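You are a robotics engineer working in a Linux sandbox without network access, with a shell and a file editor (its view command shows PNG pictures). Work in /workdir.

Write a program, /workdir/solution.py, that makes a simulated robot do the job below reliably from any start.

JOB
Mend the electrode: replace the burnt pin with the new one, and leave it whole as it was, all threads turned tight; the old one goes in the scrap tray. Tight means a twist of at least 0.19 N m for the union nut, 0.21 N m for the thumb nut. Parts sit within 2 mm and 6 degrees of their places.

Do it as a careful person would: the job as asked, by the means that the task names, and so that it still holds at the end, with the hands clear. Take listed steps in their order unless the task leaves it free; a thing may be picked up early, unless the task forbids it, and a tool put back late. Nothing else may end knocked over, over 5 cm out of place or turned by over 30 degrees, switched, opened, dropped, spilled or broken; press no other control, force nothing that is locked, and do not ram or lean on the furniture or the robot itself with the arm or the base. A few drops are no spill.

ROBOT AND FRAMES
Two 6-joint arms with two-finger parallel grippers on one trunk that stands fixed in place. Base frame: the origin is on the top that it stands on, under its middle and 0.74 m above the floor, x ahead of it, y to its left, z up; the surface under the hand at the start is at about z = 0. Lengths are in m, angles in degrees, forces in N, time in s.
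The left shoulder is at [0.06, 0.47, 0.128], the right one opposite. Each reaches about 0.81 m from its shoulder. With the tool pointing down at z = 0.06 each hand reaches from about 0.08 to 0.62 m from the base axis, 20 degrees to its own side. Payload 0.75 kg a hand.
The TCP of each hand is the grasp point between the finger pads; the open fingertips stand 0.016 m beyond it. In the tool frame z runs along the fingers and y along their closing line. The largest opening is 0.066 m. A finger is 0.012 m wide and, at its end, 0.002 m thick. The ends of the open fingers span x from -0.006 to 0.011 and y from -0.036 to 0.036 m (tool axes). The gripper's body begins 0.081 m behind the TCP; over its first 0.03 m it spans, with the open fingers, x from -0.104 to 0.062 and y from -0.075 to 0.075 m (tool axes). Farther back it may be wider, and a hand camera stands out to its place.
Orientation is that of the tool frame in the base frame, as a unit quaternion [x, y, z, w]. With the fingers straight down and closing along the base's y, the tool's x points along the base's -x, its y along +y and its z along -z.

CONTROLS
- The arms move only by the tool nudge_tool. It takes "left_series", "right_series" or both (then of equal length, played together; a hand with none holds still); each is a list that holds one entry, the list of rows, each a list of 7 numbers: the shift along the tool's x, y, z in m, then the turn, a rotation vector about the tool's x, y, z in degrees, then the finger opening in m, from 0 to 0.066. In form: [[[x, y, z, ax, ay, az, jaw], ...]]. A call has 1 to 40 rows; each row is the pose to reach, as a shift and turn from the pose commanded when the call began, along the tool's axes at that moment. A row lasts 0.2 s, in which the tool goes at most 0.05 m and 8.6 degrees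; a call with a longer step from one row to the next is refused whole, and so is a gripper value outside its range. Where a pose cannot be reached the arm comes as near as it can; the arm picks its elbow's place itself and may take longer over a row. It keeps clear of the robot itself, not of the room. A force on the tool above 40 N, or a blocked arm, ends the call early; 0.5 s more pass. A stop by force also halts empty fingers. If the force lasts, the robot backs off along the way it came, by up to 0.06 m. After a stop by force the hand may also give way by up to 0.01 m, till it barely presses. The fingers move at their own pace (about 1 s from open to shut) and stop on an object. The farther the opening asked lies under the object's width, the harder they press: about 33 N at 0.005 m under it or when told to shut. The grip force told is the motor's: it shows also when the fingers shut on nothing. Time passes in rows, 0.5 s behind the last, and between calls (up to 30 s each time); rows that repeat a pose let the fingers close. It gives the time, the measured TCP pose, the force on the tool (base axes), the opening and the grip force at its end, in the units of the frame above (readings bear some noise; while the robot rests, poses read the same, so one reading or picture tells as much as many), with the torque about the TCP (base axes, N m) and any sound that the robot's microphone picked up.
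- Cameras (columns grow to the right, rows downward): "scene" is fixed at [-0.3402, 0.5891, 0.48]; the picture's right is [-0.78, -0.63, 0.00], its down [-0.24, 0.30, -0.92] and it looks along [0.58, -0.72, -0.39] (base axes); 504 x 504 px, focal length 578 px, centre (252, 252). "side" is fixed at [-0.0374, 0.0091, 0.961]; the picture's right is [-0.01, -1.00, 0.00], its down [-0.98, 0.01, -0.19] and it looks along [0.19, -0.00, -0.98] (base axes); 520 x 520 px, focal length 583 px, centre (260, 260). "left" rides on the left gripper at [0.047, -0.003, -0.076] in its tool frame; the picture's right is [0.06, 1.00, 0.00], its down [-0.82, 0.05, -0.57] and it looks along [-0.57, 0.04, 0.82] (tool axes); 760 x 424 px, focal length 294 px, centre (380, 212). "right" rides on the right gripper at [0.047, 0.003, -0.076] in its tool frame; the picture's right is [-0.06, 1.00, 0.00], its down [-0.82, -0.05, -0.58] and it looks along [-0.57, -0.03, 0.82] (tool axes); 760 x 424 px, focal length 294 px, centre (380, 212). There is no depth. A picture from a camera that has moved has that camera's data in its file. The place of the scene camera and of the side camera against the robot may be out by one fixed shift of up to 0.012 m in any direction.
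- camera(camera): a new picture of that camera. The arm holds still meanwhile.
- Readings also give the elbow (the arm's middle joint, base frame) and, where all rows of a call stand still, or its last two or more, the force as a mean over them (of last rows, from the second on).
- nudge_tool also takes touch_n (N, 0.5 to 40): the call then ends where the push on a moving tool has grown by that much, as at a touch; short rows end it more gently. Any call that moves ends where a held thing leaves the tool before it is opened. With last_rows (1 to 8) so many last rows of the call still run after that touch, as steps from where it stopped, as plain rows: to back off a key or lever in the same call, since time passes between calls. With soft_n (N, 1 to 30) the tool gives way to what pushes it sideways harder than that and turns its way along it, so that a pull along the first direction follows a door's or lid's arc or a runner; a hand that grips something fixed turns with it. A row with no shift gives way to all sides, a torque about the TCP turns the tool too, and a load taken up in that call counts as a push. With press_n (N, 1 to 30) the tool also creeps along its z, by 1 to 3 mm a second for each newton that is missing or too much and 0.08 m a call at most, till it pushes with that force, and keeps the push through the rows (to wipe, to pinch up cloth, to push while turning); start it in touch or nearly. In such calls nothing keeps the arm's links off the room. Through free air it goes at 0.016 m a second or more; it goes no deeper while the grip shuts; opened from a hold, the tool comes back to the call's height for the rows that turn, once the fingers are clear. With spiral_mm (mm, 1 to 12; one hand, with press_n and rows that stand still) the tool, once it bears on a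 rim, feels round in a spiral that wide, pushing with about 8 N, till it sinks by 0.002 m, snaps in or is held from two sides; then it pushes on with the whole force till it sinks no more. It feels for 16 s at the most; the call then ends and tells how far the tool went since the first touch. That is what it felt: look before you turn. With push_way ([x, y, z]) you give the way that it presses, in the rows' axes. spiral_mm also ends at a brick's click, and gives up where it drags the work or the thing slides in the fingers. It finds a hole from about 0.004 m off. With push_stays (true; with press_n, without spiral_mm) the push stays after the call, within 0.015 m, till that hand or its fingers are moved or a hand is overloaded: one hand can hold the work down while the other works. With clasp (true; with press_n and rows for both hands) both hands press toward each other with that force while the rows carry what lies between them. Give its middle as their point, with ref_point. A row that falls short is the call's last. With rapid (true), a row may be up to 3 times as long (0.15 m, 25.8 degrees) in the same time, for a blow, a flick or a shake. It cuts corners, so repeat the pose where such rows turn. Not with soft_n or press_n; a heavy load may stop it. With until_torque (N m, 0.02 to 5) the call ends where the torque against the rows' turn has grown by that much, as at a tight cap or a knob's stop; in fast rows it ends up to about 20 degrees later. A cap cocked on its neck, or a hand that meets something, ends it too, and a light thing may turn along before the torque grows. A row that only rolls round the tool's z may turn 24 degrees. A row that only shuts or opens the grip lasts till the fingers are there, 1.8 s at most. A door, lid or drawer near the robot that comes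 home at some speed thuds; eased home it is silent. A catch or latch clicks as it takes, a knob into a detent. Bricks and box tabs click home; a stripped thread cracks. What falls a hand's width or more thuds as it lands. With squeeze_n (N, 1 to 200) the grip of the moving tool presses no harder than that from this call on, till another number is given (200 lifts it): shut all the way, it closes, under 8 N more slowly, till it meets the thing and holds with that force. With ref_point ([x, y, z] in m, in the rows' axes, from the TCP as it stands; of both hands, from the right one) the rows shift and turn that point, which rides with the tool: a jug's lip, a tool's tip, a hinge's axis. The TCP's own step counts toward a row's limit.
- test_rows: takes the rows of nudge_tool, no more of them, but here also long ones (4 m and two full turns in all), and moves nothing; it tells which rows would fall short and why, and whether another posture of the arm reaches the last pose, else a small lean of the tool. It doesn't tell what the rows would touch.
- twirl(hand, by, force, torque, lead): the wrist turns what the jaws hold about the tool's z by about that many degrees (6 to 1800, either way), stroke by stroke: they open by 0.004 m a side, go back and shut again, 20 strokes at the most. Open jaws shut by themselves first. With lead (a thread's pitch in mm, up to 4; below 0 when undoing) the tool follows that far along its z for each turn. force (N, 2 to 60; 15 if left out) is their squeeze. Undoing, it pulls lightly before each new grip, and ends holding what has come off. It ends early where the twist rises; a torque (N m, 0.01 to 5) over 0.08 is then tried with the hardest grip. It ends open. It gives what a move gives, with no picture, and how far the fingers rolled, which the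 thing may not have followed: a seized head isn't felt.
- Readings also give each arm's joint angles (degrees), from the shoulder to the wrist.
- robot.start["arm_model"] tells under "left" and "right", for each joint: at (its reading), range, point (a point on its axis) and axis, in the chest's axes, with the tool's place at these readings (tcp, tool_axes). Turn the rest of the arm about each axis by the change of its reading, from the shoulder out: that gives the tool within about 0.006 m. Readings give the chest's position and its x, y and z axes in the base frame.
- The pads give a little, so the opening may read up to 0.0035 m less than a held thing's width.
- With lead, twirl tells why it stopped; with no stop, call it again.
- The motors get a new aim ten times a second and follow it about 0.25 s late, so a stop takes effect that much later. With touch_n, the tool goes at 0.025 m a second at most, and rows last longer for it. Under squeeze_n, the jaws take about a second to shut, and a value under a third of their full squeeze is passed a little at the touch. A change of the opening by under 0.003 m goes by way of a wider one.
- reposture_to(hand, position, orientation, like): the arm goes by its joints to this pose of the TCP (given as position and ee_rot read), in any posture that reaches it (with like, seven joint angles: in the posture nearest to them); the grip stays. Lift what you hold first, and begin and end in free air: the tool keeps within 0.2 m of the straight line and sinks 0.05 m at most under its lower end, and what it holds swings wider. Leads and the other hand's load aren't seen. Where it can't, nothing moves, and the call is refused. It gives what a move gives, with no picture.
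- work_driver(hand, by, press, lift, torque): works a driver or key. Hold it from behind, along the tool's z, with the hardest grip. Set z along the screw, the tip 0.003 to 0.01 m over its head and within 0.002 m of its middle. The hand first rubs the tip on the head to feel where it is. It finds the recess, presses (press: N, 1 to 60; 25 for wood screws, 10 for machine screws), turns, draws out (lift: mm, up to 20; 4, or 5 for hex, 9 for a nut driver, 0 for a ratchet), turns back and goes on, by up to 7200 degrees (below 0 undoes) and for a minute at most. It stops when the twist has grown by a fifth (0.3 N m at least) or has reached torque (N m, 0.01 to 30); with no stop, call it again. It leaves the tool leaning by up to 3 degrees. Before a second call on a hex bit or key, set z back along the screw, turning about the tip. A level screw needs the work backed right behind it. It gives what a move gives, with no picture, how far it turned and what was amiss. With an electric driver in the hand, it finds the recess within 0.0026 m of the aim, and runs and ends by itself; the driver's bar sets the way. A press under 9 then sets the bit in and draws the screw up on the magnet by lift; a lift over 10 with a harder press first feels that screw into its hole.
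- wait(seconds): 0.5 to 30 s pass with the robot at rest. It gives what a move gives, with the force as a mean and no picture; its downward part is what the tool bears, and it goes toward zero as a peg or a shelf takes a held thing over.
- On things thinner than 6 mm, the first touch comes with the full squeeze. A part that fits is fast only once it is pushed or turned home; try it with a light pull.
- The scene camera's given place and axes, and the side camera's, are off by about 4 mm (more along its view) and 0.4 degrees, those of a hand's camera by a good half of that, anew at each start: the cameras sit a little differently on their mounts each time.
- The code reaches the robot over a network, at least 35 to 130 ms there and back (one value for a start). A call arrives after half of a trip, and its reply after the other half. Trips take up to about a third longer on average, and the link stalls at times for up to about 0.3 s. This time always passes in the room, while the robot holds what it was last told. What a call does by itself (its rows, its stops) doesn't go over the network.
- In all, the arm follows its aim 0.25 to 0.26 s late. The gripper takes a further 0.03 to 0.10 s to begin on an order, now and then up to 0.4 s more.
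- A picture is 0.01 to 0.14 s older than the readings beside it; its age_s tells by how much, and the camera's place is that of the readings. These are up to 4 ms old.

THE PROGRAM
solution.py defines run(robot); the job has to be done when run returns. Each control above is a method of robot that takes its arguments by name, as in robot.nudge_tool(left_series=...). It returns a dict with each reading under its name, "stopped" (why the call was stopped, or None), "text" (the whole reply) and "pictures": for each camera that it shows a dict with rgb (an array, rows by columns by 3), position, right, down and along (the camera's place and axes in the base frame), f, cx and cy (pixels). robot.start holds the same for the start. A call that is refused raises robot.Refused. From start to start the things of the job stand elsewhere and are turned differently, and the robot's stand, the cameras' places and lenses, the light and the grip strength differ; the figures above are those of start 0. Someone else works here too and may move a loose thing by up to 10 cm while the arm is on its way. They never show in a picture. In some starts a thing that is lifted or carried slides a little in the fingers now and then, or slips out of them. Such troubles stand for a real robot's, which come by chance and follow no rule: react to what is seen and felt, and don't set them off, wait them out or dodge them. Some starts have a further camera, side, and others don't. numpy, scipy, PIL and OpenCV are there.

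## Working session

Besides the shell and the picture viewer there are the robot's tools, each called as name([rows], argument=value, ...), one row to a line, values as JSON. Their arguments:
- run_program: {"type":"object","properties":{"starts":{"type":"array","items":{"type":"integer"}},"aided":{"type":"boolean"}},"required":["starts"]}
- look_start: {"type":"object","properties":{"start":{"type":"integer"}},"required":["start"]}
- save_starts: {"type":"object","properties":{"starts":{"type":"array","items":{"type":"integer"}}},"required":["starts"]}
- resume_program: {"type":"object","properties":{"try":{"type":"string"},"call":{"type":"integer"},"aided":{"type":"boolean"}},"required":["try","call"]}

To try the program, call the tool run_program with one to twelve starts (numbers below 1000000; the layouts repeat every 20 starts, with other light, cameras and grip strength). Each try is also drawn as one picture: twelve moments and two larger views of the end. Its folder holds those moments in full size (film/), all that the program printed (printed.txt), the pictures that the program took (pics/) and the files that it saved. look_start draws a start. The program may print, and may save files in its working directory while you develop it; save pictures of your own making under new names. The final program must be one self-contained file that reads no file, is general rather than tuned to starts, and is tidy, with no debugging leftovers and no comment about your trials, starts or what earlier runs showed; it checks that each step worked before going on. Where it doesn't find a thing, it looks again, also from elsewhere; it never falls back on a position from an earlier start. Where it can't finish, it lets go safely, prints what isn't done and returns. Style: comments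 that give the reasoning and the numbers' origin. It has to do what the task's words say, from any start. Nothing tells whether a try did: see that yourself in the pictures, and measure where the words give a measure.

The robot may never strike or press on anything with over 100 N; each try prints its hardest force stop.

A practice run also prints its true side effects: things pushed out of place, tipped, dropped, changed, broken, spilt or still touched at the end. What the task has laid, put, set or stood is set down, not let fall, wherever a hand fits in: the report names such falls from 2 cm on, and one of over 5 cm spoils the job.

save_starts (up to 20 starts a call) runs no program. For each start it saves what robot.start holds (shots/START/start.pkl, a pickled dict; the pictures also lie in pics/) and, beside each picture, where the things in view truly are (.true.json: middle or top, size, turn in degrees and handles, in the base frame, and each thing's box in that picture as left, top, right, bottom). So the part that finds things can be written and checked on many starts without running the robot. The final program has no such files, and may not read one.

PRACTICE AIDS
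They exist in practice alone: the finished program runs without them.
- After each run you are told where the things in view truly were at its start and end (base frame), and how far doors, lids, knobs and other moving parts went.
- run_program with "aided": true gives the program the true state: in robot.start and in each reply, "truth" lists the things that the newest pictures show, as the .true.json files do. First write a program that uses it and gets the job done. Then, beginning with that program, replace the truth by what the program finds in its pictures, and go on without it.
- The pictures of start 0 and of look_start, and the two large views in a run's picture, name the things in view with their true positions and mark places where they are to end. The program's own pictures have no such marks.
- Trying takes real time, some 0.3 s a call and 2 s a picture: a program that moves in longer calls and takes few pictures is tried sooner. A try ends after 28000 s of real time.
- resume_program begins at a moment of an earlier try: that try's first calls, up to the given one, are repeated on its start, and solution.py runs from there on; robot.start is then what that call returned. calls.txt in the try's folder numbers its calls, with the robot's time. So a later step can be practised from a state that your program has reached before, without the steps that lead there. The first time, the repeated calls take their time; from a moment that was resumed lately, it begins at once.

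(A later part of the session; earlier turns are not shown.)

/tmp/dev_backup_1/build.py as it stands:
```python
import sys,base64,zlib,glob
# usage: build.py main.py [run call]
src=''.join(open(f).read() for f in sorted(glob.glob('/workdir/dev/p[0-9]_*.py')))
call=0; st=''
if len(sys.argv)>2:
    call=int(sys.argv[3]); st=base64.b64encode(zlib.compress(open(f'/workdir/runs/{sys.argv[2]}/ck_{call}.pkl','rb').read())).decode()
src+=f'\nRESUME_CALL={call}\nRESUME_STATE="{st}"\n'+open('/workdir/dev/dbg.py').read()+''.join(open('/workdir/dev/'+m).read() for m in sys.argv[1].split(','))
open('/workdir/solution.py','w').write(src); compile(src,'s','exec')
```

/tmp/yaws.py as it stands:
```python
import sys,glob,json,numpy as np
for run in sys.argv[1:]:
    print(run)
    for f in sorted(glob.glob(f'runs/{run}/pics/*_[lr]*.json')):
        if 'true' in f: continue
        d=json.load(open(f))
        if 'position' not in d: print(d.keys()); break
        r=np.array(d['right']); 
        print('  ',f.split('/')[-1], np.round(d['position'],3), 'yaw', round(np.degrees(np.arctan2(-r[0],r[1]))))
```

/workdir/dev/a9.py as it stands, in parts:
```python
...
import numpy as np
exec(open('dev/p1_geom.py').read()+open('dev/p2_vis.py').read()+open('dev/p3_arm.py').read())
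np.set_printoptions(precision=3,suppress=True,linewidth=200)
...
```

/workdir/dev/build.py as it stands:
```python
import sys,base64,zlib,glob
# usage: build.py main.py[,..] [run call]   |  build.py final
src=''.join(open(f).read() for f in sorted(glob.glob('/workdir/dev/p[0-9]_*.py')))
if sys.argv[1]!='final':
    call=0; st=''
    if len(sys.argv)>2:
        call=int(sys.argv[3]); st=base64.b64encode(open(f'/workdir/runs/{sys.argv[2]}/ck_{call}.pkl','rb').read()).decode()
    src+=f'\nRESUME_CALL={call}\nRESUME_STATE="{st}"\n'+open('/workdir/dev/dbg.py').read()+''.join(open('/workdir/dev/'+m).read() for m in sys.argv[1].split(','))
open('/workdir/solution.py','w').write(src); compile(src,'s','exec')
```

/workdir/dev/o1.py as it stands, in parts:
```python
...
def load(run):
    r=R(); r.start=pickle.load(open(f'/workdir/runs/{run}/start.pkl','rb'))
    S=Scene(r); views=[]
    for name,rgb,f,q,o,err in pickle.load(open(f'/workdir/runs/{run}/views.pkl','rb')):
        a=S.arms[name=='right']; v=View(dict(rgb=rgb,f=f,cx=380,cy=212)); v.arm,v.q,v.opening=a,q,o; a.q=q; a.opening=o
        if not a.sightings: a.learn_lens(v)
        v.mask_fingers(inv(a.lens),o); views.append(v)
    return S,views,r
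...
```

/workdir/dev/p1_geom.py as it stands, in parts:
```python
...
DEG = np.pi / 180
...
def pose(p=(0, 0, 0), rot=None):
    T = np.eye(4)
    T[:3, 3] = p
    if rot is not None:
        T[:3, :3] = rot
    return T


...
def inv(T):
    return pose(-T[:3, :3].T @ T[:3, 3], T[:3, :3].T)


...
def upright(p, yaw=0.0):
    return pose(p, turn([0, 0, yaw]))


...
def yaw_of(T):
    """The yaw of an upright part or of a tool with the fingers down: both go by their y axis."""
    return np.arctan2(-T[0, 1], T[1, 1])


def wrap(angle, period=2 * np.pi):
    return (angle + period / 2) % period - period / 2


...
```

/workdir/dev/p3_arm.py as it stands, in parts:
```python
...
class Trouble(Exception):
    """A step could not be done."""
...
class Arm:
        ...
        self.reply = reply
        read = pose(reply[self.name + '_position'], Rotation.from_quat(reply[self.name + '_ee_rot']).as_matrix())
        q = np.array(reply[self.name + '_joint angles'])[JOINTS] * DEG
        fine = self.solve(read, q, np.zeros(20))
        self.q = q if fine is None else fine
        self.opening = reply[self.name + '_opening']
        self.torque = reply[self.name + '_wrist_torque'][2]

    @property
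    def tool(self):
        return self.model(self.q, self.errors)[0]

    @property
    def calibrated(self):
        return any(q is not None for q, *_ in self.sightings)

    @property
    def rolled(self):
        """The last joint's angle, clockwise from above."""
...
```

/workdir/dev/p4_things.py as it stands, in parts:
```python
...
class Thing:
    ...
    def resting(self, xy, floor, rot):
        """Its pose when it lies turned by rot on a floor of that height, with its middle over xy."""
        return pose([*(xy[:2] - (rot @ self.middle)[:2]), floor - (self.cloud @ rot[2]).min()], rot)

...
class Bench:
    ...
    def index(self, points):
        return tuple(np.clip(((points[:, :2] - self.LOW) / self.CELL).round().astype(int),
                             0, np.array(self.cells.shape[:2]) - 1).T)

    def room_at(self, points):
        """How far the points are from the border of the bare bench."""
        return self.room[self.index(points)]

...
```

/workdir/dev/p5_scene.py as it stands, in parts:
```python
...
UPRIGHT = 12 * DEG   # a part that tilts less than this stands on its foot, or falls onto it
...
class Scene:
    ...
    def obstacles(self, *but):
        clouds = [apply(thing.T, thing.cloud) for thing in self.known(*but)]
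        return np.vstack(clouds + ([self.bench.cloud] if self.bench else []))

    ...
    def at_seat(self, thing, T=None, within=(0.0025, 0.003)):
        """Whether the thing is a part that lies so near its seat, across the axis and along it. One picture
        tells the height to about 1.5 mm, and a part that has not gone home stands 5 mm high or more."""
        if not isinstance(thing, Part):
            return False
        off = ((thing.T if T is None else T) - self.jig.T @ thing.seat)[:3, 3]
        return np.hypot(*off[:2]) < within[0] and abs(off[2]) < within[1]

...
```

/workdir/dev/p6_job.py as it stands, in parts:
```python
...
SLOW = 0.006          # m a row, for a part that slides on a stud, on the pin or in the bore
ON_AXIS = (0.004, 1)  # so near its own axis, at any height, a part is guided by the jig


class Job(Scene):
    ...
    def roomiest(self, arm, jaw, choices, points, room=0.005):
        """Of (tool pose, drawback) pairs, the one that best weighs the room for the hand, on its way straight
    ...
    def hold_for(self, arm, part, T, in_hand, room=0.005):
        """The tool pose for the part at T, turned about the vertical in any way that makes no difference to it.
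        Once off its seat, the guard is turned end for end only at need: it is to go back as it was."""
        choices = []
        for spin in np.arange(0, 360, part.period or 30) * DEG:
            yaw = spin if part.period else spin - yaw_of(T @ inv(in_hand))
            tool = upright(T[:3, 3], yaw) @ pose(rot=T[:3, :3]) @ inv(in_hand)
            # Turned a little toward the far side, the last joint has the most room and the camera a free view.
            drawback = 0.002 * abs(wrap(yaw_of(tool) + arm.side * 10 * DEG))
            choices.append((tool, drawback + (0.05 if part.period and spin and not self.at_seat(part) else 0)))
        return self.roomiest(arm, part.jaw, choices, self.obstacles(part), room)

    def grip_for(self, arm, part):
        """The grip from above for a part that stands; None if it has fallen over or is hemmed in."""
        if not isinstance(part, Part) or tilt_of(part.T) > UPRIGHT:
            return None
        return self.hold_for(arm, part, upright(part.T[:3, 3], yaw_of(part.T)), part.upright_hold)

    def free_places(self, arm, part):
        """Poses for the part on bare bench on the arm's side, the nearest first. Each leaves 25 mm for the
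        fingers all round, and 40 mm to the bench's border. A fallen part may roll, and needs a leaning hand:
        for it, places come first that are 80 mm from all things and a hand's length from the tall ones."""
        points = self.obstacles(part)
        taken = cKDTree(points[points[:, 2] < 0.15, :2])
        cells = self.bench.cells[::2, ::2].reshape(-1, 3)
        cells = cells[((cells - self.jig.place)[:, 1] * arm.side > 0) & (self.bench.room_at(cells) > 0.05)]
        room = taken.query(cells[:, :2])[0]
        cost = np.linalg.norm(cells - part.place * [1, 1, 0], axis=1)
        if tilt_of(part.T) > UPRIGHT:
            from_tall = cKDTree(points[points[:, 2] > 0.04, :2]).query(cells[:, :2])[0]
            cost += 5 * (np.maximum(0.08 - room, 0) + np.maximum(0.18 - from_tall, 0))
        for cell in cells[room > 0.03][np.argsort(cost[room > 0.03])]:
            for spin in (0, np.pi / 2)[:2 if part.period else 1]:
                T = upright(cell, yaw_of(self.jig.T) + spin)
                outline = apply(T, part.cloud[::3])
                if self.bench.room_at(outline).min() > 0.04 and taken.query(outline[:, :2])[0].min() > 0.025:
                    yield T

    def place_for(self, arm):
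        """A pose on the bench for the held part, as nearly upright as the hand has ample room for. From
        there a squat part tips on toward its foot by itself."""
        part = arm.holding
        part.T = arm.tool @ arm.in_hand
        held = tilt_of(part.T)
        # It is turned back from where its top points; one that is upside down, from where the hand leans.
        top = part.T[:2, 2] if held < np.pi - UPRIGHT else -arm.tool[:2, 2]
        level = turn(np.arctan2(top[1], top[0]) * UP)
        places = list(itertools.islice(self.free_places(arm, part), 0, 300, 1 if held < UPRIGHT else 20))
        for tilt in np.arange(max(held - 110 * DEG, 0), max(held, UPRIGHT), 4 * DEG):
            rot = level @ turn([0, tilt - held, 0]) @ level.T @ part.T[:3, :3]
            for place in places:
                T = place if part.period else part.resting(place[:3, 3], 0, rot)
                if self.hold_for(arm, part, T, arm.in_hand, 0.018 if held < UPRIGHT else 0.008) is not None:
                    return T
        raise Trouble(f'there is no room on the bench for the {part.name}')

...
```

```bash
cd /workdir && grep -l "left the tool\|slipped out" runs/*/dev.txt runs/*/printed.txt 2>/dev/null; for f in $(grep -l "left the tool" runs/*/dev.txt); do echo "== $f"; grep -B3 -A6 "left the tool" $f | cut -c1-210; done
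```

```text
runs/018_start5/dev.txt
runs/018_start9/dev.txt
runs/019_start17/dev.txt
runs/022_start35/dev.txt
runs/023_start28/dev.txt
runs/023_start35/dev.txt
runs/034_start45/dev.txt
runs/008_start0/printed.txt
runs/010_start0/printed.txt
runs/020_start119/printed.txt
runs/035_start45/printed.txt
runs/041_start209/printed.txt
runs/041_start211/printed.txt
runs/041_start215/printed.txt
runs/042_start209/printed.txt
== runs/018_start5/dev.txt
113 293s sight left 0.83 183 [ 0.  -0.2 -0.1]
113 293s measure True 0.82 255 spatter guard at [150.   -0.1  77.2] tilt 0.4 err [ 0.  -0.1  0.2] true tilt 0 yaw 90.0 moved [ 0.  -0.1  0.4]
117 301s closed left spatter guard 49.1 yaw -91 lean 0 belly [ 2.7 -0.  10.4]
118 STOPPED stopped in row 10 (left hand): the held thing left the tool; the commanded pose is now the
the spatter guard slipped out of the left hand; trying again
120 308s SEARCH spatter guard at [150.   -0.4 116.7] tilt 0.2 err [ 0.  -0.4 39.7] true tilt 0 yaw 90.0
122 313s sight left 0.27 377 [0. 0. 0.]
124 317s sight left 0.43 300 [0. 0. 0.]
124 317s inspect True [150.    0.   76.8] spatter guard at [149.6   0.   77. ] tilt 0.3 err [-0.4  0.  -0. ] true tilt 0 yaw 90.0
126 322s sight left 0.83 183 [-0.1 -0.1 -0.1]
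== runs/018_start9/dev.txt
269 632s ===== 10 install union nut
271 636s measure True 0.76 274 union nut at [  53.5 -104.     8.9] tilt 0.3 err [-0.5  0.  -0.1] true tilt 0 yaw 32.0 moved [-0.   0.2 -0.3]
275 644s closed right union nut 41.4 yaw -30 lean 0 belly [ 4.   0.  10.3]
277 STOPPED stopped in row 8 (right hand): the held thing left the tool; the commanded pose is now the
the union nut slipped out of the right hand; trying again
279 653s SEARCH union nut at [ 89.7 -46.6  81.4] tilt 0.5 err [35.7 52.4 72.4] true tilt 0 yaw 48.0
285 664s inspect True [ 53.2 -99.6   8.4] union nut at [ 54.  -98.6   8.7] tilt 0.6 err [-0.   0.4 -0.3] true tilt 0 yaw 48.0
287 672s measure True 0.76 275 union nut at [ 53.9 -98.6   9.1] tilt 0.6 err [-0.1  0.4  0.1] true tilt 0 yaw 48.0 moved [-0.  -0.   0.3]
290 680s closed right union nut 40.3 yaw -30 lean 0 belly [ 3.  -0.  10.6]
293 686s sight right 0.75 397 [0. 0. 0.]
== runs/019_start17/dev.txt
262 641s measure True 0.78 238 union nut at [57.8 93.7 17.8] tilt 13.7 err [ 0.8  0.7 -0.2] true tilt 29 yaw -44.0 moved [ 1.   0.5 -0.7]
262 641s STAND_UP union nut at [57.8 93.7 17.8] tilt 13.7 err [ 0.8  0.7 -0.2] true tilt 29 yaw -44.0
266 656s closed left union nut 42.9 yaw 124 lean 15 belly [ 3.6 -0.  11.8]
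268 STOPPED stopped in row 27 (left hand): the held thing left the tool; the commanded pose is now the
the union nut slipped out of the left hand; trying again
270 669s SEARCH union nut at [ 45.5 112.   85.1] tilt 9.9 err [-11.5 -43.   67.1] true tilt 31 yaw 55.0
278 690s inspect False [ 58.9 153.    9.6] 
282 704s sight left 0.81 249 [0.1 0.1 0.2]
the union nut is nowhere to be seen; trying again
Traceback (most recent call last):
== runs/022_start35/dev.txt
159 435s sight right 0.73 423 [ 0.2 -0.2  0.1]
159 435s measure True 0.82 199 union nut at [150.   -0.   65.4] tilt 0.6 err [-0.  -0.  -0.6] true tilt 0 yaw 61.0 moved [-0.1 -0.1  0.4]
160 440s stroke [-165.7  164.3]
163 STOPPED stopped in row 9 (right hand): the held thing left the tool; the commanded pose is now the
163 446s roll -324.0 did -116.6 T -0.05 o 0.0 tool [120.6   3.7  76.7]
the fingers missed the union nut; trying again
167 453s sight right 0.74 420 [-0.  0.  0.]
167 453s measure True 0.83 190 union nut at [150.1  -0.3  65. ] tilt 0.4 err [ 0.1 -0.3  0. ] true tilt 0 yaw 2.0 moved [ 0.2 -0.2 -0.4]
170 460s stroke [-163.1  163.9]
173 468s roll -324.0 did -323.6 T 0.0 o 40.9 tool [150.2  -0.5  76.8]
--
268 682s closed left burnt pin 8.8 yaw 0 lean 0 belly [ 2.7 -0.  20.4]
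270 687s DROP burnt pin at [151.6   9.  116.9] tilt 0.3 err [-0.4  0.  -0.1] true tilt 0 yaw -90.0
dropped burnt pin; trying again
272 STOPPED stopped in row 5 (left hand): the held thing left the tool; the commanded pose is now the 
276 702s measure True 0.89 182 scrap tray at [151.2 155.4  14.5] tilt 0.4 err [-0.8 -0.6  0.5] true tilt 0 yaw -14.0 moved [-0.1 -0.5 -0.4]
276 702s SEARCH burnt pin at [110.6  37.8 109.7] tilt 0.2 err [-30.4  -8.2  90.7] true tilt 94 yaw 87.0
278 707s sight left 0.72 529 [-0.3  0.2  0.4]
282 717s inspect False [109.2 117.4  11.4] 
284 728s sight left 0.70 646 [ 0.5  0.1 -0.1]
286 734s sight left 0.73 777 [-0.1  0.3 -0.5]
== runs/023_start28/dev.txt
28 70s closed left new pin 8.8 yaw 0 lean 0 belly [ 2.5 -0.  21.2]
30 74s DROP new pin at [ 91.4 190.   63.6] tilt 0.5 err [ 1.4  0.  -0.4] true tilt 1 yaw 90.0
dropped new pin; trying again
32 STOPPED stopped in row 3 (left hand): the held thing left the tool; the commanded pose is now the 
34 82s SEARCH new pin at [ 91.3 187.4  91.7] tilt 0.6 err [ 1.3 -2.6 54.7] true tilt 0 yaw 102.0
38 89s sight left 0.78 376 [-0.6 -0.1  0.1]
40 94s sight left 0.78 367 [ 0.2 -0.4  0.2]
40 94s inspect False [99.  53.7 15.1] 
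44 105s inspect False [97.  59.7 29.8] 
50 124s inspect False [102.6  86.7  31. ] 
== runs/023_start35/dev.txt
27 67s closed right new pin 8.9 yaw 0 lean 0 belly [ 3.2  0.  21.1]
29 71s DROP new pin at [ 209.  -191.8   71.7] tilt 0.8 err [ 0.   0.2 -0.3] true tilt 0 yaw -90.0
dropped new pin; trying again
31 STOPPED stopped in row 4 (right hand): the held thing left the tool; the commanded pose is now the
33 79s SEARCH new pin at [ 209.1 -189.5  100.6] tilt 0.7 err [-10.9   1.5  51.6] true tilt 0 yaw -100.0
37 86s sight right 0.85 142 [ 0.1 -0.4  0.1]
39 91s sight right 0.79 330 [-0.1 -0.1 -0. ]
39 91s inspect True [181.  -60.   29.3] new pin at [196.2 -52.7  19.6] tilt 67.6 err [-23.8 138.3 -29.4] true tilt 0 yaw -100.0
41 100s sight right 0.79 281 [0.  0.2 0.2]
41 100s measure False 0.52 86 new pin at [196.2 -52.7  19.6] tilt 67.6 err [-23.8 138.3 -29.4] true tilt 0 yaw -100.0 moved [0. 0. 0.]
== runs/034_start45/dev.txt
341 848s measure True 0.81 142 thumb nut at [183.  137.8   9.2] tilt 0.5 err [ 0.  -0.2  0.2] true tilt 0 yaw 43.0 moved [ 0.2  0.  -0.1]
345 855s measure True 0.80 202 thumb nut at [182.8 138.    9.3] tilt 0.2 err [-0.2  0.   0.3] true tilt 0 yaw 43.0 moved [-0.2  0.3  0.1]
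346 857s closed left thumb nut 26.4 yaw 30 lean 0 belly [2.9 0.  6.4]
348 STOPPED stopped in row 11 (left hand): the held thing left the tool; the commanded pose is now the
the thumb nut slipped out of the left hand; trying again
349 TEXT heard: thud
350 866s SEARCH thumb nut at [148.5  59.8 116.1] tilt 0.6 err [ 31.5 198.8 107.1] true tilt 0 yaw -144.0
352 868s sight left 0.83 101 [-0.2  0.   0.1]
354 873s sight left 0.80 354 [ 0.1 -0.  -0. ]
354 873s inspect False [150.  58.  91.] 
```

```bash
cd /workdir && python3 /tmp/yaws.py 041_start209 | head -26; cat > /tmp/carry.py <<'EOF'
import sys,pickle,numpy as np
from scipy.spatial.transform import Rotation as R
def yaw(q):
    T=R.from_quat(q).as_matrix(); return np.degrees(np.arctan2(-T[0,1],T[1,1]))
for run in sys.argv[1:]:
    log=pickle.load(open(f'runs/{run}/log.pkl','rb')); print(run); last=None; tprev=0
    for n,name,k,r in log:
        if name!='nudge_tool': 
            if last and last[1]: print('      ',n,name)
            continue
        arm='left' if 'left_series' in k else 'right'; rows=k[arm+'_series'][0]
        hold=rows[-1][6]==0 and r[arm+'_opening']>0.005
        pure=all(abs(x[0])+abs(x[1])+abs(x[3])+abs(x[4])==0 for x in rows) and abs(rows[-1][5])>0
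        if hold and not pure:
            if not(last and last[1]): print('  --- ',arm,'w',round(r[arm+'_opening']*1000))
            print('      ',n,'rows',len(rows),'dt',round(r['clock']-tprev,1),'pos',np.round(np.array(r[arm+'_position'])*1000),'yaw',round(yaw(r[arm+'_ee_rot'])))
        last=(n,hold and not pure); tprev=r['clock']
EOF
python3 /tmp/carry.py 034_start41
```

```text
041_start209
   000_left.json [0.284 0.119 0.331] yaw 3
   000_right.json [ 0.27  -0.155  0.332] yaw -3
   005_left.json [0.137 0.386 0.345] yaw -87
   008_left.json [0.137 0.284 0.344] yaw -87
   010_left.json [0.139 0.186 0.346] yaw -87
   014_right.json [ 0.137 -0.387  0.345] yaw 87
   017_right.json [ 0.138 -0.286  0.345] yaw 87
   019_right.json [ 0.138 -0.188  0.345] yaw 87
   022_right.json [ 0.121 -0.036  0.253] yaw 55
   025_right.json [0.127 0.043 0.232] yaw -65
   027_right.json [0.1   0.006 0.218] yaw -6
   030_right.json [ 0.164 -0.186  0.174] yaw -5
   034_left.json [0.123 0.034 0.251] yaw -56
   037_left.json [ 0.126 -0.046  0.231] yaw 63
   039_left.json [ 0.1   -0.006  0.213] yaw 3
   042_left.json [0.103 0.052 0.218] yaw 3
   079_left.json [0.147 0.11  0.107] yaw 33
   085_left.json [0.149 0.11  0.138] yaw 33
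   089_right.json [ 0.102 -0.053  0.219] yaw -5
   128_right.json [ 0.08  -0.095  0.227] yaw -5
   130_right.json [ 0.121 -0.145  0.225] yaw 85
   133_right.json [-0.011 -0.097  0.227] yaw -5
   135_right.json [ 0.124 -0.236  0.225] yaw 85
   137_right.json [ 0.17  -0.094  0.227] yaw -5
   140_right.json [ 0.121 -0.056  0.226] yaw 85
034_start41
  ---  right w 26
       57 rows 2 dt 1.2 pos [104. -59. 110.] yaw 3
       58 rows 7 dt 2.3 pos [104. -58. 121.] yaw 3
       59 rows 6 dt 1.7 pos [104. -58. 124.] yaw 3
       60 rows 15 dt 5.6 pos [ 139. -142.   36.] yaw -29
       61 camera
       62 rows 6 dt 2.0 pos [ 138. -140.   31.] yaw -29
       63 rows 8 dt 2.4 pos [ 139. -140.   20.] yaw -29
       64 rows 4 dt 1.5 pos [ 139. -140.   20.] yaw -29
  ---  left w 26
       101 rows 2 dt 1.1 pos [ 99.  56. 106.] yaw 0
       102 rows 7 dt 2.3 pos [ 99.  57. 118.] yaw 0
       103 rows 6 dt 1.7 pos [ 99.  56. 122.] yaw 0
       104 rows 15 dt 5.5 pos [136. 139.  34.] yaw 31
       105 camera
       106 rows 6 dt 2.0 pos [136. 138.  28.] yaw 30
       107 rows 8 dt 2.0 pos [137. 139.  17.] yaw 31
       108 rows 4 dt 1.2 pos [137. 139.  17.] yaw 31
  ---  left w 49
       120 rows 2 dt 1.3 pos [96. -6. 90.] yaw -91
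       121 rows 12 dt 3.0 pos [ 96.  -5. 128.] yaw -91
       122 rows 16 dt 4.0 pos [208.   8.  34.] yaw -91
       123 camera
       124 rows 9 dt 3.0 pos [206.   6.  18.] yaw -91
  ---  left w 41
       153 rows 2 dt 1.6 pos [99. -2. 77.] yaw 1
       154 rows 7 dt 2.5 pos [99. -2. 86.] yaw 1
       155 rows 8 dt 2.6 pos [98. -2. 99.] yaw 1
       156 rows 12 dt 2.9 pos [102.  -3.  99.] yaw 1
       157 rows 4 dt 1.4 pos [ 99.  -2. 101.] yaw 1
       158 rows 13 dt 3.1 pos [100.  -3. 144.] yaw 1
       159 camera
       160 rows 18 dt 5.4 pos [  6. 118.  36.] yaw 61
       161 camera
       162 rows 6 dt 2.0 pos [  6. 117.  30.] yaw 60
       163 rows 8 dt 2.5 pos [  6. 117.  20.] yaw 61
       164 rows 4 dt 1.4 pos [  6. 117.  20.] yaw 61
  ---  left w 23
       174 rows 2 dt 1.2 pos [99. -2. 84.] yaw 0
       175 rows 9 dt 2.7 pos [98. -1. 98.] yaw 0
       176 rows 12 dt 2.9 pos [ 99.  -2. 102.] yaw 0
       177 rows 4 dt 1.4 pos [ 98.  -2. 102.] yaw 0
       178 rows 4 dt 1.4 pos [ 98.  -2. 103.] yaw 0
       179 rows 13 dt 3.1 pos [ 98.  -2. 150.] yaw 0
       180 camera
       181 rows 17 dt 4.8 pos [ 77. 127.  40.] yaw -30
       182 camera
       183 rows 6 dt 2.1 pos [ 76. 126.  36.] yaw -29
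       184 rows 8 dt 2.5 pos [ 76. 126.  24.] yaw -29
  ---  left w 15
       193 rows 2 dt 1.1 pos [99. -2. 78.] yaw 1
       194 rows 8 dt 2.5 pos [98. -1. 89.] yaw 1
       195 rows 12 dt 3.0 pos [99. -2. 91.] yaw 1
       196 rows 16 dt 3.8 pos [ 98.  -2. 152.] yaw 1
       197 camera
       198 rows 17 dt 4.7 pos [188. 120.  45.] yaw 0
       199 camera
       200 rows 4 dt 1.5 pos [184. 119.  44.] yaw 1
       201 rows 8 dt 2.5 pos [184. 121.  29.] yaw 1
  ---  right w 9
       217 rows 2 dt 1.2 pos [102.  -1.  91.] yaw 1
       218 rows 10 dt 2.6 pos [102.   1. 117.] yaw 1
       219 rows 21 dt 5.0 pos [  43. -262.   84.] yaw 1
       220 camera
       221 rows 12 dt 2.8 pos [  42. -261.   54.] yaw 1
       222 rows 4 dt 1.2 pos [  42. -261.   54.] yaw 1
  ---  left w 9
       235 rows 2 dt 1.4 pos [ 38. 189.  52.] yaw 0
       236 rows 9 dt 2.3 pos [ 39. 190.  73.] yaw 0
       237 rows 16 dt 4.0 pos [ 98.  -2. 120.] yaw 0
       238 camera
       239 rows 6 dt 2.2 pos [ 97.  -3. 114.] yaw 0
       240 rows 4 dt 1.4 pos [ 97.  -3. 112.] yaw 0
       241 rows 4 dt 1.3 pos [ 97.  -2. 113.] yaw 0
       242 rows 4 dt 1.5 pos [ 98.  -3. 113.] yaw 0
       243 rows 4 dt 1.3 pos [ 98.  -2. 113.] yaw 0
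       244 rows 11 dt 3.1 pos [98. -2. 90.] yaw 0
       245 rows 4 dt 1.3 pos [98. -2. 90.] yaw 0
  ---  left w 15
       263 rows 2 dt 1.6 pos [261. 141.  28.] yaw -59
       264 rows 9 dt 2.3 pos [260. 140.  46.] yaw -59
       265 rows 19 dt 4.6 pos [100.  -3. 148.] yaw 0
       266 camera
       267 rows 6 dt 2.1 pos [ 98.  -3. 138.] yaw 0
       268 rows 4 dt 1.4 pos [ 98.  -1. 138.] yaw 0
       269 rows 4 dt 1.3 pos [ 99.  -3. 138.] yaw 0
       270 rows 4 dt 1.4 pos [ 99.  -2. 138.] yaw 0
       271 rows 4 dt 1.3 pos [ 99.  -2. 138.] yaw 0
       272 rows 18 dt 4.6 pos [100.  -3.  79.] yaw 0
  ---  left w 23
       284 rows 2 dt 1.6 pos [ 77. 125.  24.] yaw -30
       285 rows 9 dt 2.4 pos [ 77. 125.  44.] yaw -30
       286 rows 17 dt 4.2 pos [ 98.  -1. 140.] yaw 0
       287 camera
       288 rows 6 dt 2.2 pos [100.  -3. 133.] yaw 0
       289 rows 4 dt 1.4 pos [ 99.  -3. 133.] yaw 0
       290 rows 4 dt 1.3 pos [ 99.  -1. 132.] yaw 0
       291 rows 4 dt 1.4 pos [ 99.  -2. 133.] yaw 0
       292 rows 4 dt 1.4 pos [ 99.  -3. 132.] yaw 0
       293 rows 16 dt 4.1 pos [99. -3. 84.] yaw 0
       294 rows 4 dt 1.4 pos [99. -3. 84.] yaw 0
  ---  left w 41
       308 rows 2 dt 1.6 pos [  3. 117.  19.] yaw 121
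       309 rows 9 dt 2.4 pos [  3. 117.  38.] yaw 121
       310 rows 37 dt 9.0 pos [ 59.  27. 154.] yaw -78
       311 rows 21 dt 4.8 pos [ 99.  -2. 134.] yaw 0
       312 camera
       313 rows 6 dt 2.2 pos [ 97.  -2. 129.] yaw 0
       314 rows 4 dt 1.3 pos [ 97.  -2. 130.] yaw 0
       315 rows 4 dt 1.4 pos [ 98.  -3. 130.] yaw 0
       316 rows 4 dt 1.4 pos [ 98.  -3. 130.] yaw 0
       317 rows 4 dt 1.3 pos [ 98.  -3. 128.] yaw 0
       318 rows 16 dt 4.2 pos [99. -2. 76.] yaw 0
  ---  left w 41
       335 rows 2 dt 1.6 pos [100.  -2.  70.] yaw -3
  ---  right w 49
       354 rows 2 dt 2.0 pos [208.  14.  19.] yaw 90
       355 rows 9 dt 2.4 pos [208.  13.  32.] yaw 90
       356 rows 14 dt 3.5 pos [100.  -0. 132.] yaw 90
       357 camera
       358 rows 6 dt 2.1 pos [100.   2. 128.] yaw 90
       359 rows 13 dt 3.6 pos [100.   2.  92.] yaw 90
       360 rows 4 dt 1.6 pos [100.   2.  92.] yaw 90
  ---  left w 26
       371 rows 2 dt 1.8 pos [136. 140.  19.] yaw 30
       372 rows 9 dt 2.4 pos [136. 141.  39.] yaw 30
       373 rows 13 dt 3.3 pos [ 98.  57. 128.] yaw 1
       374 camera
       375 rows 6 dt 2.3 pos [ 98.  56. 119.] yaw 0
       376 rows 8 dt 1.7 pos [ 98.  56. 113.] yaw 0
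       377 rows 7 dt 2.2 pos [ 98.  56. 108.] yaw 0
  ---  left w 27
       399 rows 2 dt 1.2 pos [98. 54. 98.] yaw -54
  ---  right w 26
       420 rows 2 dt 1.5 pos [ 138. -139.   20.] yaw -29
       421 rows 9 dt 2.4 pos [ 138. -141.   38.] yaw -29
       422 rows 13 dt 3.4 pos [105. -60. 130.] yaw 1
       423 camera
       424 rows 6 dt 2.3 pos [103. -57. 121.] yaw 1
       425 rows 4 dt 1.3 pos [104. -59. 120.] yaw 1
       426 rows 8 dt 2.4 pos [104. -58. 110.] yaw 1
  ---  right w 27
       448 rows 2 dt 1.1 pos [ 99. -56. 102.] yaw 116
```

```bash
cd /workdir && for f in runs/0[23]*/dev.txt; do awk -v F=$f '/DROP/{d=$0} /SEARCH/{if(d!=""){print F; print "   " substr(d,1,90); print "   " substr($0,1,140); d=""}}' $f; done | paste - - - | sed 's/runs\///; s/\/dev.txt//; s/  */ /g' | python3 -c "
import sys,re,numpy as np
seen=set()
for l in sys.stdin:
    m=re.search(r'^(\S+).*DROP (.*?) at \[(.*?)\].*SEARCH .*? at \[(.*?)\](.*)',l)
    if not m: continue
    run,name,a,b,rest=m.groups(); a=np.array(a.split(),float); b=np.array(b.split(),float)
    e=re.search(r'err \[(.*?)\] true tilt (\d+)',rest)
    if e:
        end=b-np.array(e.group(1).split(),float); print(f'{run:12s} {name:15s} drop',a.round(),'end',end.round(),'tilt',e.group(2),'dist',round(np.hypot(*(end-a)[:2])))
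    else: print(f'{run:12s} {name:15s} drop',a.round(),'unseen')
" | sort -k2,3
```

```text
022_start35  burnt pin       drop [152.   9. 117.] end [141.  46.  19.] tilt 94 dist 38
022_start37  burnt pin       drop [ 89. -23. 125.] end [ 86. -28.  45.] tilt 0 dist 5
036_start52  burnt pin       drop [ 65. -92. 109.] end [ 115. -138.    7.] tilt 94 dist 68
036_start55  burnt pin       drop [156.  74. 149.] end [243.  40.   7.] tilt 94 dist 94
022_start35  electrode face  drop [150.  -0. 129.] end [150.   1.  74.] tilt 0 dist 1
022_start37  electrode face  drop [100.  -0. 132.] end [100.   0.  74.] tilt 0 dist 0
036_start55  electrode face  drop [162. -53. 124.] end [ 227. -366.   14.] tilt 97 dist 320
022_start28  new pin         drop [ 90. 192.  82.] end [ 92. 149.  14.] tilt 113 dist 43
022_start33  new pin         drop [ 209. -190.   86.] end [ 202. -129.    7.] tilt 94 dist 62
022_start37  new pin         drop [ 42. 189.  89.] end [-105.  149.    7.] tilt 94 dist 153
023_start28  new pin         drop [ 91. 190.  64.] end [ 90. 190.  37.] tilt 0 dist 1
023_start33  new pin         drop [ 210. -190.   91.] end [197. -93.   6.] tilt 94 dist 98
023_start35  new pin         drop [ 209. -192.   72.] end [ 220. -191.   49.] tilt 0 dist 11
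023_start37  new pin         drop [ 42. 188.  75.] end [ 40. 190.  37.] tilt 0 dist 3
023_start37  new pin         drop [ 44. 129.  49.] end [121. 170.  33.] tilt 0 dist 87
024_start22  new pin         drop [ 212. -190.   85.] end [ 170. -192.   14.] tilt 113 dist 42
024_start25  new pin         drop [ 90. 193.  94.] end [ 94. 148.  14.] tilt 113 dist 45
024_start32  new pin         drop [ 42. 189.  94.] end [ 40. 190.  37.] tilt 0 dist 3
024_start32  new pin         drop [ 98. 188.  82.] end [ 94. 151.   7.] tilt 94 dist 37
024_start33  new pin         drop [ 209. -190.   92.] end [217. -90.   7.] tilt 94 dist 100
025_start22  new pin         drop [ 211. -191.   99.] end [ 228. -184.   22.] tilt 94 dist 18
025_start22  new pin         drop [ 306. -257.   97.] end [ 298. -327.    7.] tilt 94 dist 70
025_start25  new pin         drop [ 90. 191.  94.] end [89. 97.  7.] tilt 94 dist 94
025_start32  new pin         drop [ 42. 189.  87.] end [ 40. 190.  37.] tilt 0 dist 2
025_start32  new pin         drop [ 97. 191.  92.] end [ 91. 256.   7.] tilt 94 dist 65
025_start33  new pin         drop [ 211. -190.   97.] end [200. -91.   7.] tilt 94 dist 99
028_start22  new pin         drop [ 213. -190.   86.] end [ 169. -180.   14.] tilt 113 dist 45
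028_start25  new pin         drop [ 90. 190.  88.] end [-103.  192.    7.] tilt 94 dist 193
028_start25  new pin         drop [-80. 207.  80.] end [-74. 170.   7.] tilt 94 dist 38
028_start32  new pin         drop [ 42. 191.  92.] end [ 29. 107.   7.] tilt 94 dist 85
028_start33  new pin         drop [ 210. -189.   90.] end [ 221. -233.   14.] tilt 113 dist 45
029_start22  new pin         drop [ 212. -190.  101.] end [ 210. -190.   37.] tilt 0 dist 2
029_start22  new pin         drop [260. -78.  86.] end [ 224. -104.    7.] tilt 94 dist 44
029_start25  new pin         drop [ 90. 193.  89.] end [ 79. 147.  14.] tilt 113 dist 47
029_start25  new pin         drop [172. 231.  82.] end [185. 280.   7.] tilt 94 dist 50
029_start32  new pin         drop [ 42. 190. 100.] end [ 42. 189.  23.] tilt 94 dist 1
029_start32  new pin         drop [187. 219.  92.] end [191. 288.   7.] tilt 94 dist 69
029_start33  new pin         drop [ 208. -191.  100.] end [ 219. -150.   14.] tilt 113 dist 42
032_start22  new pin         drop [ 211. -189.   92.] end [ 231. -208.   21.] tilt 90 dist 28
032_start22  new pin         drop [ 331. -345.   87.] end [ 311. -382.    7.] tilt 94 dist 42
032_start25  new pin         drop [ 90. 192.  99.] end [ 80. 125.   7.] tilt 94 dist 67
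032_start25  new pin         drop [220. 243.  82.] end [208. 204.   7.] tilt 94 dist 41
032_start32  new pin         drop [ 42. 192.  97.] end [38. 90.  7.] tilt 94 dist 102
032_start33  new pin         drop [ 101. -212.   92.] end [  69. -242.    7.] tilt 94 dist 44
032_start33  new pin         drop [ 209. -189.   87.] end [ 206. -179.   41.] tilt 23 dist 10
022_start33  sleeve          drop [150.  -0. 121.] end [150.   0.  62.] tilt 0 dist 0
022_start35  sleeve          drop [150.   0.  93.] end [150.   0.  62.] tilt 0 dist 0
022_start37  sleeve          drop [100.  -1. 104.] end [100.   0.  62.] tilt 0 dist 1
036_start48  sleeve          drop [152.  -0.  76.] end [150.   0.  62.] tilt 0 dist 2
036_start48  sleeve          drop [246.  -8.  62.] end [239. -29.   8.] tilt 90 dist 22
036_start55  sleeve          drop [147.   0.  79.] end [150.   0.  62.] tilt 0 dist 3
036_start55  sleeve          drop [190. -25. 100.] end [221. -15.   8.] tilt 90 dist 33
022_start28  spatter guard   drop [150.   1. 114.] end [150.   0.  77.] tilt 0 dist 1
022_start33  spatter guard   drop [150.   0. 111.] end [150.   0.  88.] tilt 6 dist 0
036_start43  spatter guard   drop [  75. -132.   70.] end [  72. -141.    5.] tilt 180 dist 9
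036_start43  spatter guard   drop [113. -74. 117.] end [  69. -111.    5.] tilt 180 dist 57
036_start48  spatter guard   drop [212.  18.  91.] end [308.  -5.   5.] tilt 0 dist 99
036_start48  spatter guard   drop [268.  -9.  51.] end [286.  -6.   5.] tilt 0 dist 18
036_start52  spatter guard   drop [134.  -3. 123.] end [217.   0.   5.] tilt 180 dist 84
036_start52  spatter guard   drop [161.  -2. 110.] end [191.   3.   5.] tilt 180 dist 31
036_start55  spatter guard   drop [ 74. -84. 116.] end [ 55. -89.  16.] tilt 172 dist 19
036_start55  spatter guard   drop [106. -76. 116.] end [  49. -157.    5.] tilt 180 dist 99
036_start43  thumb nut       drop [155. -65. 124.] end [ 158. -143.   14.] tilt 90 dist 78
036_start43  thumb nut       drop [174.  94. 108.] end [132. 182.   9.] tilt 180 dist 97
036_start48  thumb nut       drop [ 206. -141.   70.] end [ 213. -164.    9.] tilt 0 dist 24
036_start48  thumb nut       drop [128. -92. 118.] end [ 137. -116.    9.] tilt 180 dist 26
036_start48  thumb nut       drop [160.  69. 125.] end [150.  58.  99.] tilt 0 dist 15
036_start48  thumb nut       drop [174.  92. 103.] end [131. 128.   9.] tilt 180 dist 56
036_start52  thumb nut       drop [100. 141.  55.] end [ 98. 144.   9.] tilt 0 dist 4
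036_start55  thumb nut       drop [ 114. -139.   50.] end [ 183. -260.    9.] tilt 180 dist 139
036_start55  thumb nut       drop [200.  63. 103.] end [311.  49.   9.] tilt 0 dist 112
036_start55  thumb nut       drop [229.  40.  66.] end [263.  24.  13.] tilt 48 dist 37
022_start33  union nut       drop [150.   1. 102.] end [150.   2.  82.] tilt 25 dist 1
022_start35  union nut       drop [150.  -1. 120.] end [150.   0.  66.] tilt 0 dist 1
036_start43  union nut       drop [149.   2. 127.] end [151.  -2.  82.] tilt 25 dist 4
036_start48  union nut       drop [150.  -1. 110.] end [150.   1.  82.] tilt 20 dist 2
036_start52  union nut       drop [100.  -2.  88.] end [100.   0.  66.] tilt 0 dist 2
036_start52  union nut       drop [20. 86. 91.] end [28. 81. 15.] tilt 19 dist 10
036_start55  union nut       drop [150.   0.  90.] end [150.   0.  66.] tilt 0 dist 0
```

```bash
cd /workdir && python3 - <<'EOF'
p='dev/p3_arm.py'; s=open(p).read()
old='''    @property
    def lens(self):
'''
new='''    def turned(self, tool):
        """The tool's yaw, within half a turn of where the arm points: that is how the last joint gets to it."""
        ahead = np.arctan2(tool[1, 3] - self.shoulder[1], tool[0, 3] - self.shoulder[0])
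        return ahead + wrap(yaw_of(tool) - ahead)

    @property
    def lens(self):
'''
assert old in s; s=s.replace(old,new); open(p,'w').write(s)

p='dev/p6_job.py'; s=open(p).read()
old='''ON_AXIS = (0.004, 1)  # so near its own axis, at any height, a part is guided by the jig
'''
new='''ON_AXIS = (0.004, 1)  # so near its own axis, at any height, a part is guided by the jig
EASY_TURN = 55 * DEG  # the hand turns so far in the time that the way between jig and bench takes anyway
'''
assert old in s; s=s.replace(old,new)
old=s[s.index("        choices = []\n        for spin in np.arange(0, 360, part.period or 30)"):s.index("        return self.roomiest(arm, part.jaw, choices, self.obstacles(part), room)")]
new='''        # Turned a little toward the far side, the last joint has the most room and the camera a free view.
        best = -arm.side * 10 * DEG
        other_end = arm.turned(arm.tool) if arm.holding else best   # of the way that the part is carried
        choices = []
        for spin in np.arange(0, 360, part.period or 30) * DEG:
            yaw = spin if part.period else spin - yaw_of(T @ inv(in_hand))
            tool = upright(T[:3, 3], yaw) @ pose(rot=T[:3, :3]) @ inv(in_hand)
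            yaw = arm.turned(tool)
            drawback = 0.002 * abs(yaw - best) + 0.01 * max(abs(yaw - other_end) - EASY_TURN, 0)
            choices.append((tool, drawback + (0.08 if part.period and spin and not self.at_seat(part) else 0)))
'''
s=s.replace(old,new)
old='''        cells = cells[((cells - self.jig.place)[:, 1] * arm.side > 0) & (self.bench.room_at(cells) > 0.05)]
'''
new='''        cells = cells[(cells[:, 1] * arm.side > 0.015) & (self.bench.room_at(cells) > 0.05)]
'''
assert old in s; s=s.replace(old,new)
old='''        """A pose on the bench for the held part, as nearly upright as the hand has ample room for. From
        there a squat part tips on toward its foot by itself."""
'''
new='''        """A pose on the bench for the held part, as nearly upright as the hand has ample room for. From
        there a squat part tips on toward its foot by itself. A long turn of the hand would keep an upright
        one hanging high over hard edges, so a place that needs none comes first."""
'''
assert old in s; s=s.replace(old,new)
old=s[s.index("            for place in places:\n                T = place if part.period"):s.index("        raise Trouble(f'there is no room on the bench")]
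new='''            awkward = []
            for place in places:
                T = place if part.period else part.resting(place[:3, 3], 0, rot)
                tool = self.hold_for(arm, part, T, arm.in_hand, 0.018 if held < UPRIGHT else 0.008)
                if tool is not None:
                    if held > UPRIGHT or abs(arm.turned(tool) - arm.turned(arm.tool)) < EASY_TURN:
                        return T
                    awkward.append(T)
            if awkward:
                return awkward[0]
'''
s=s.replace(old,new)
open(p,'w').write(s)
EOF
sed -n 1,85p dev/p6_job.py
```

```text
# ---------------------------------------------------------------- the job

SLOW = 0.006          # m a row, for a part that slides on a stud, on the pin or in the bore
ON_AXIS = (0.004, 1)  # so near its own axis, at any height, a part is guided by the jig
EASY_TURN = 55 * DEG  # the hand turns so far in the time that the way between jig and bench takes anyway


class Job(Scene):

    # ---- choosing grips and places

    def roomiest(self, arm, jaw, choices, points, room=0.005):
        """Of (tool pose, drawback) pairs, the one that best weighs the room for the hand, on its way straight
        down too, against the drawback (in m of room). None if none is within reach and leaves the
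        gripper's body that `room`."""
        points = points[np.linalg.norm(points[:, :2] - choices[0][0][:2, 3], axis=1) < 0.25]
        rated = []
        for tool, drawback in choices:
            fingers, body = np.min([hand_gaps(raised(tool, height), jaw, points)
                                    for height in np.arange(0, 0.08, 0.015)], axis=0)
            if fingers > 0.001 and body > room:
                rated.append((2 * min(fingers, 0.006) + min(body, 0.02) - drawback, tool))
        rated.sort(key=lambda pair: -pair[0])
        return next((tool for _, tool in rated
                     if all(arm.posture(raised(tool, height)) is not None for height in (0, 0.1))), None)

    def hold_for(self, arm, part, T, in_hand, room=0.005):
        """The tool pose for the part at T, turned about the vertical in any way that makes no difference to it.
        Once off its seat, the guard is turned end for end only at need: it is to go back as it was."""
        # Turned a little toward the far side, the last joint has the most room and the camera a free view.
        best = -arm.side * 10 * DEG
        other_end = arm.turned(arm.tool) if arm.holding else best   # of the way that the part is carried
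        choices = []
        for spin in np.arange(0, 360, part.period or 30) * DEG:
            yaw = spin if part.period else spin - yaw_of(T @ inv(in_hand))
            tool = upright(T[:3, 3], yaw) @ pose(rot=T[:3, :3]) @ inv(in_hand)
            yaw = arm.turned(tool)
            drawback = 0.002 * abs(yaw - best) + 0.01 * max(abs(yaw - other_end) - EASY_TURN, 0)
            choices.append((tool, drawback + (0.08 if part.period and spin and not self.at_seat(part) else 0)))
        return self.roomiest(arm, part.jaw, choices, self.obstacles(part), room)

    def grip_for(self, arm, part):
        """The grip from above for a part that stands; None if it has fallen over or is hemmed in."""
        if not isinstance(part, Part) or tilt_of(part.T) > UPRIGHT:
            return None
        return self.hold_for(arm, part, upright(part.T[:3, 3], yaw_of(part.T)), part.upright_hold)

    def free_places(self, arm, part):
        """Poses for the part on bare bench on the arm's side, the nearest first. Each leaves 25 mm for the
        fingers all round, and 40 mm to the bench's border. A fallen part may roll, and needs a leaning hand:
        for it, places come first that are 80 mm from all things and a hand's length from the tall ones."""
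        points = self.obstacles(part)
        taken = cKDTree(points[points[:, 2] < 0.15, :2])
        cells = self.bench.cells[::2, ::2].reshape(-1, 3)
        cells = cells[(cells[:, 1] * arm.side > 0.015) & (self.bench.room_at(cells) > 0.05)]
        room = taken.query(cells[:, :2])[0]
        cost = np.linalg.norm(cells - part.place * [1, 1, 0], axis=1)
        if tilt_of(part.T) > UPRIGHT:
            from_tall = cKDTree(points[points[:, 2] > 0.04, :2]).query(cells[:, :2])[0]
            cost += 5 * (np.maximum(0.08 - room, 0) + np.maximum(0.18 - from_tall, 0))
        for cell in cells[room > 0.03][np.argsort(cost[room > 0.03])]:
            for spin in (0, np.pi / 2)[:2 if part.period else 1]:
                T = upright(cell, yaw_of(self.jig.T) + spin)
                outline = apply(T, part.cloud[::3])
                if self.bench.room_at(outline).min() > 0.04 and taken.query(outline[:, :2])[0].min() > 0.025:
                    yield T

    def place_for(self, arm):
        """A pose on the bench for the held part, as nearly upright as the hand has ample room for. From
        there a squat part tips on toward its foot by itself. A long turn of the hand would keep an upright
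        one hanging high over hard edges, so a place that needs none comes first."""
        part = arm.holding
        part.T = arm.tool @ arm.in_hand
        held = tilt_of(part.T)
        # It is turned back from where its top points; one that is upside down, from where the hand leans.
        top = part.T[:2, 2] if held < np.pi - UPRIGHT else -arm.tool[:2, 2]
        level = turn(np.arctan2(top[1], top[0]) * UP)
        places = list(itertools.islice(self.free_places(arm, part), 0, 300, 1 if held < UPRIGHT else 20))
        for tilt in np.arange(max(held - 110 * DEG, 0), max(held, UPRIGHT), 4 * DEG):
            rot = level @ turn([0, tilt - held, 0]) @ level.T @ part.T[:3, :3]
            awkward = []
            for place in places:
                T = place if part.period else part.resting(place[:3, 3], 0, rot)
```

```bash
cd /workdir && python3 dev/build.py hooks.py
```

```text
(no output)
```

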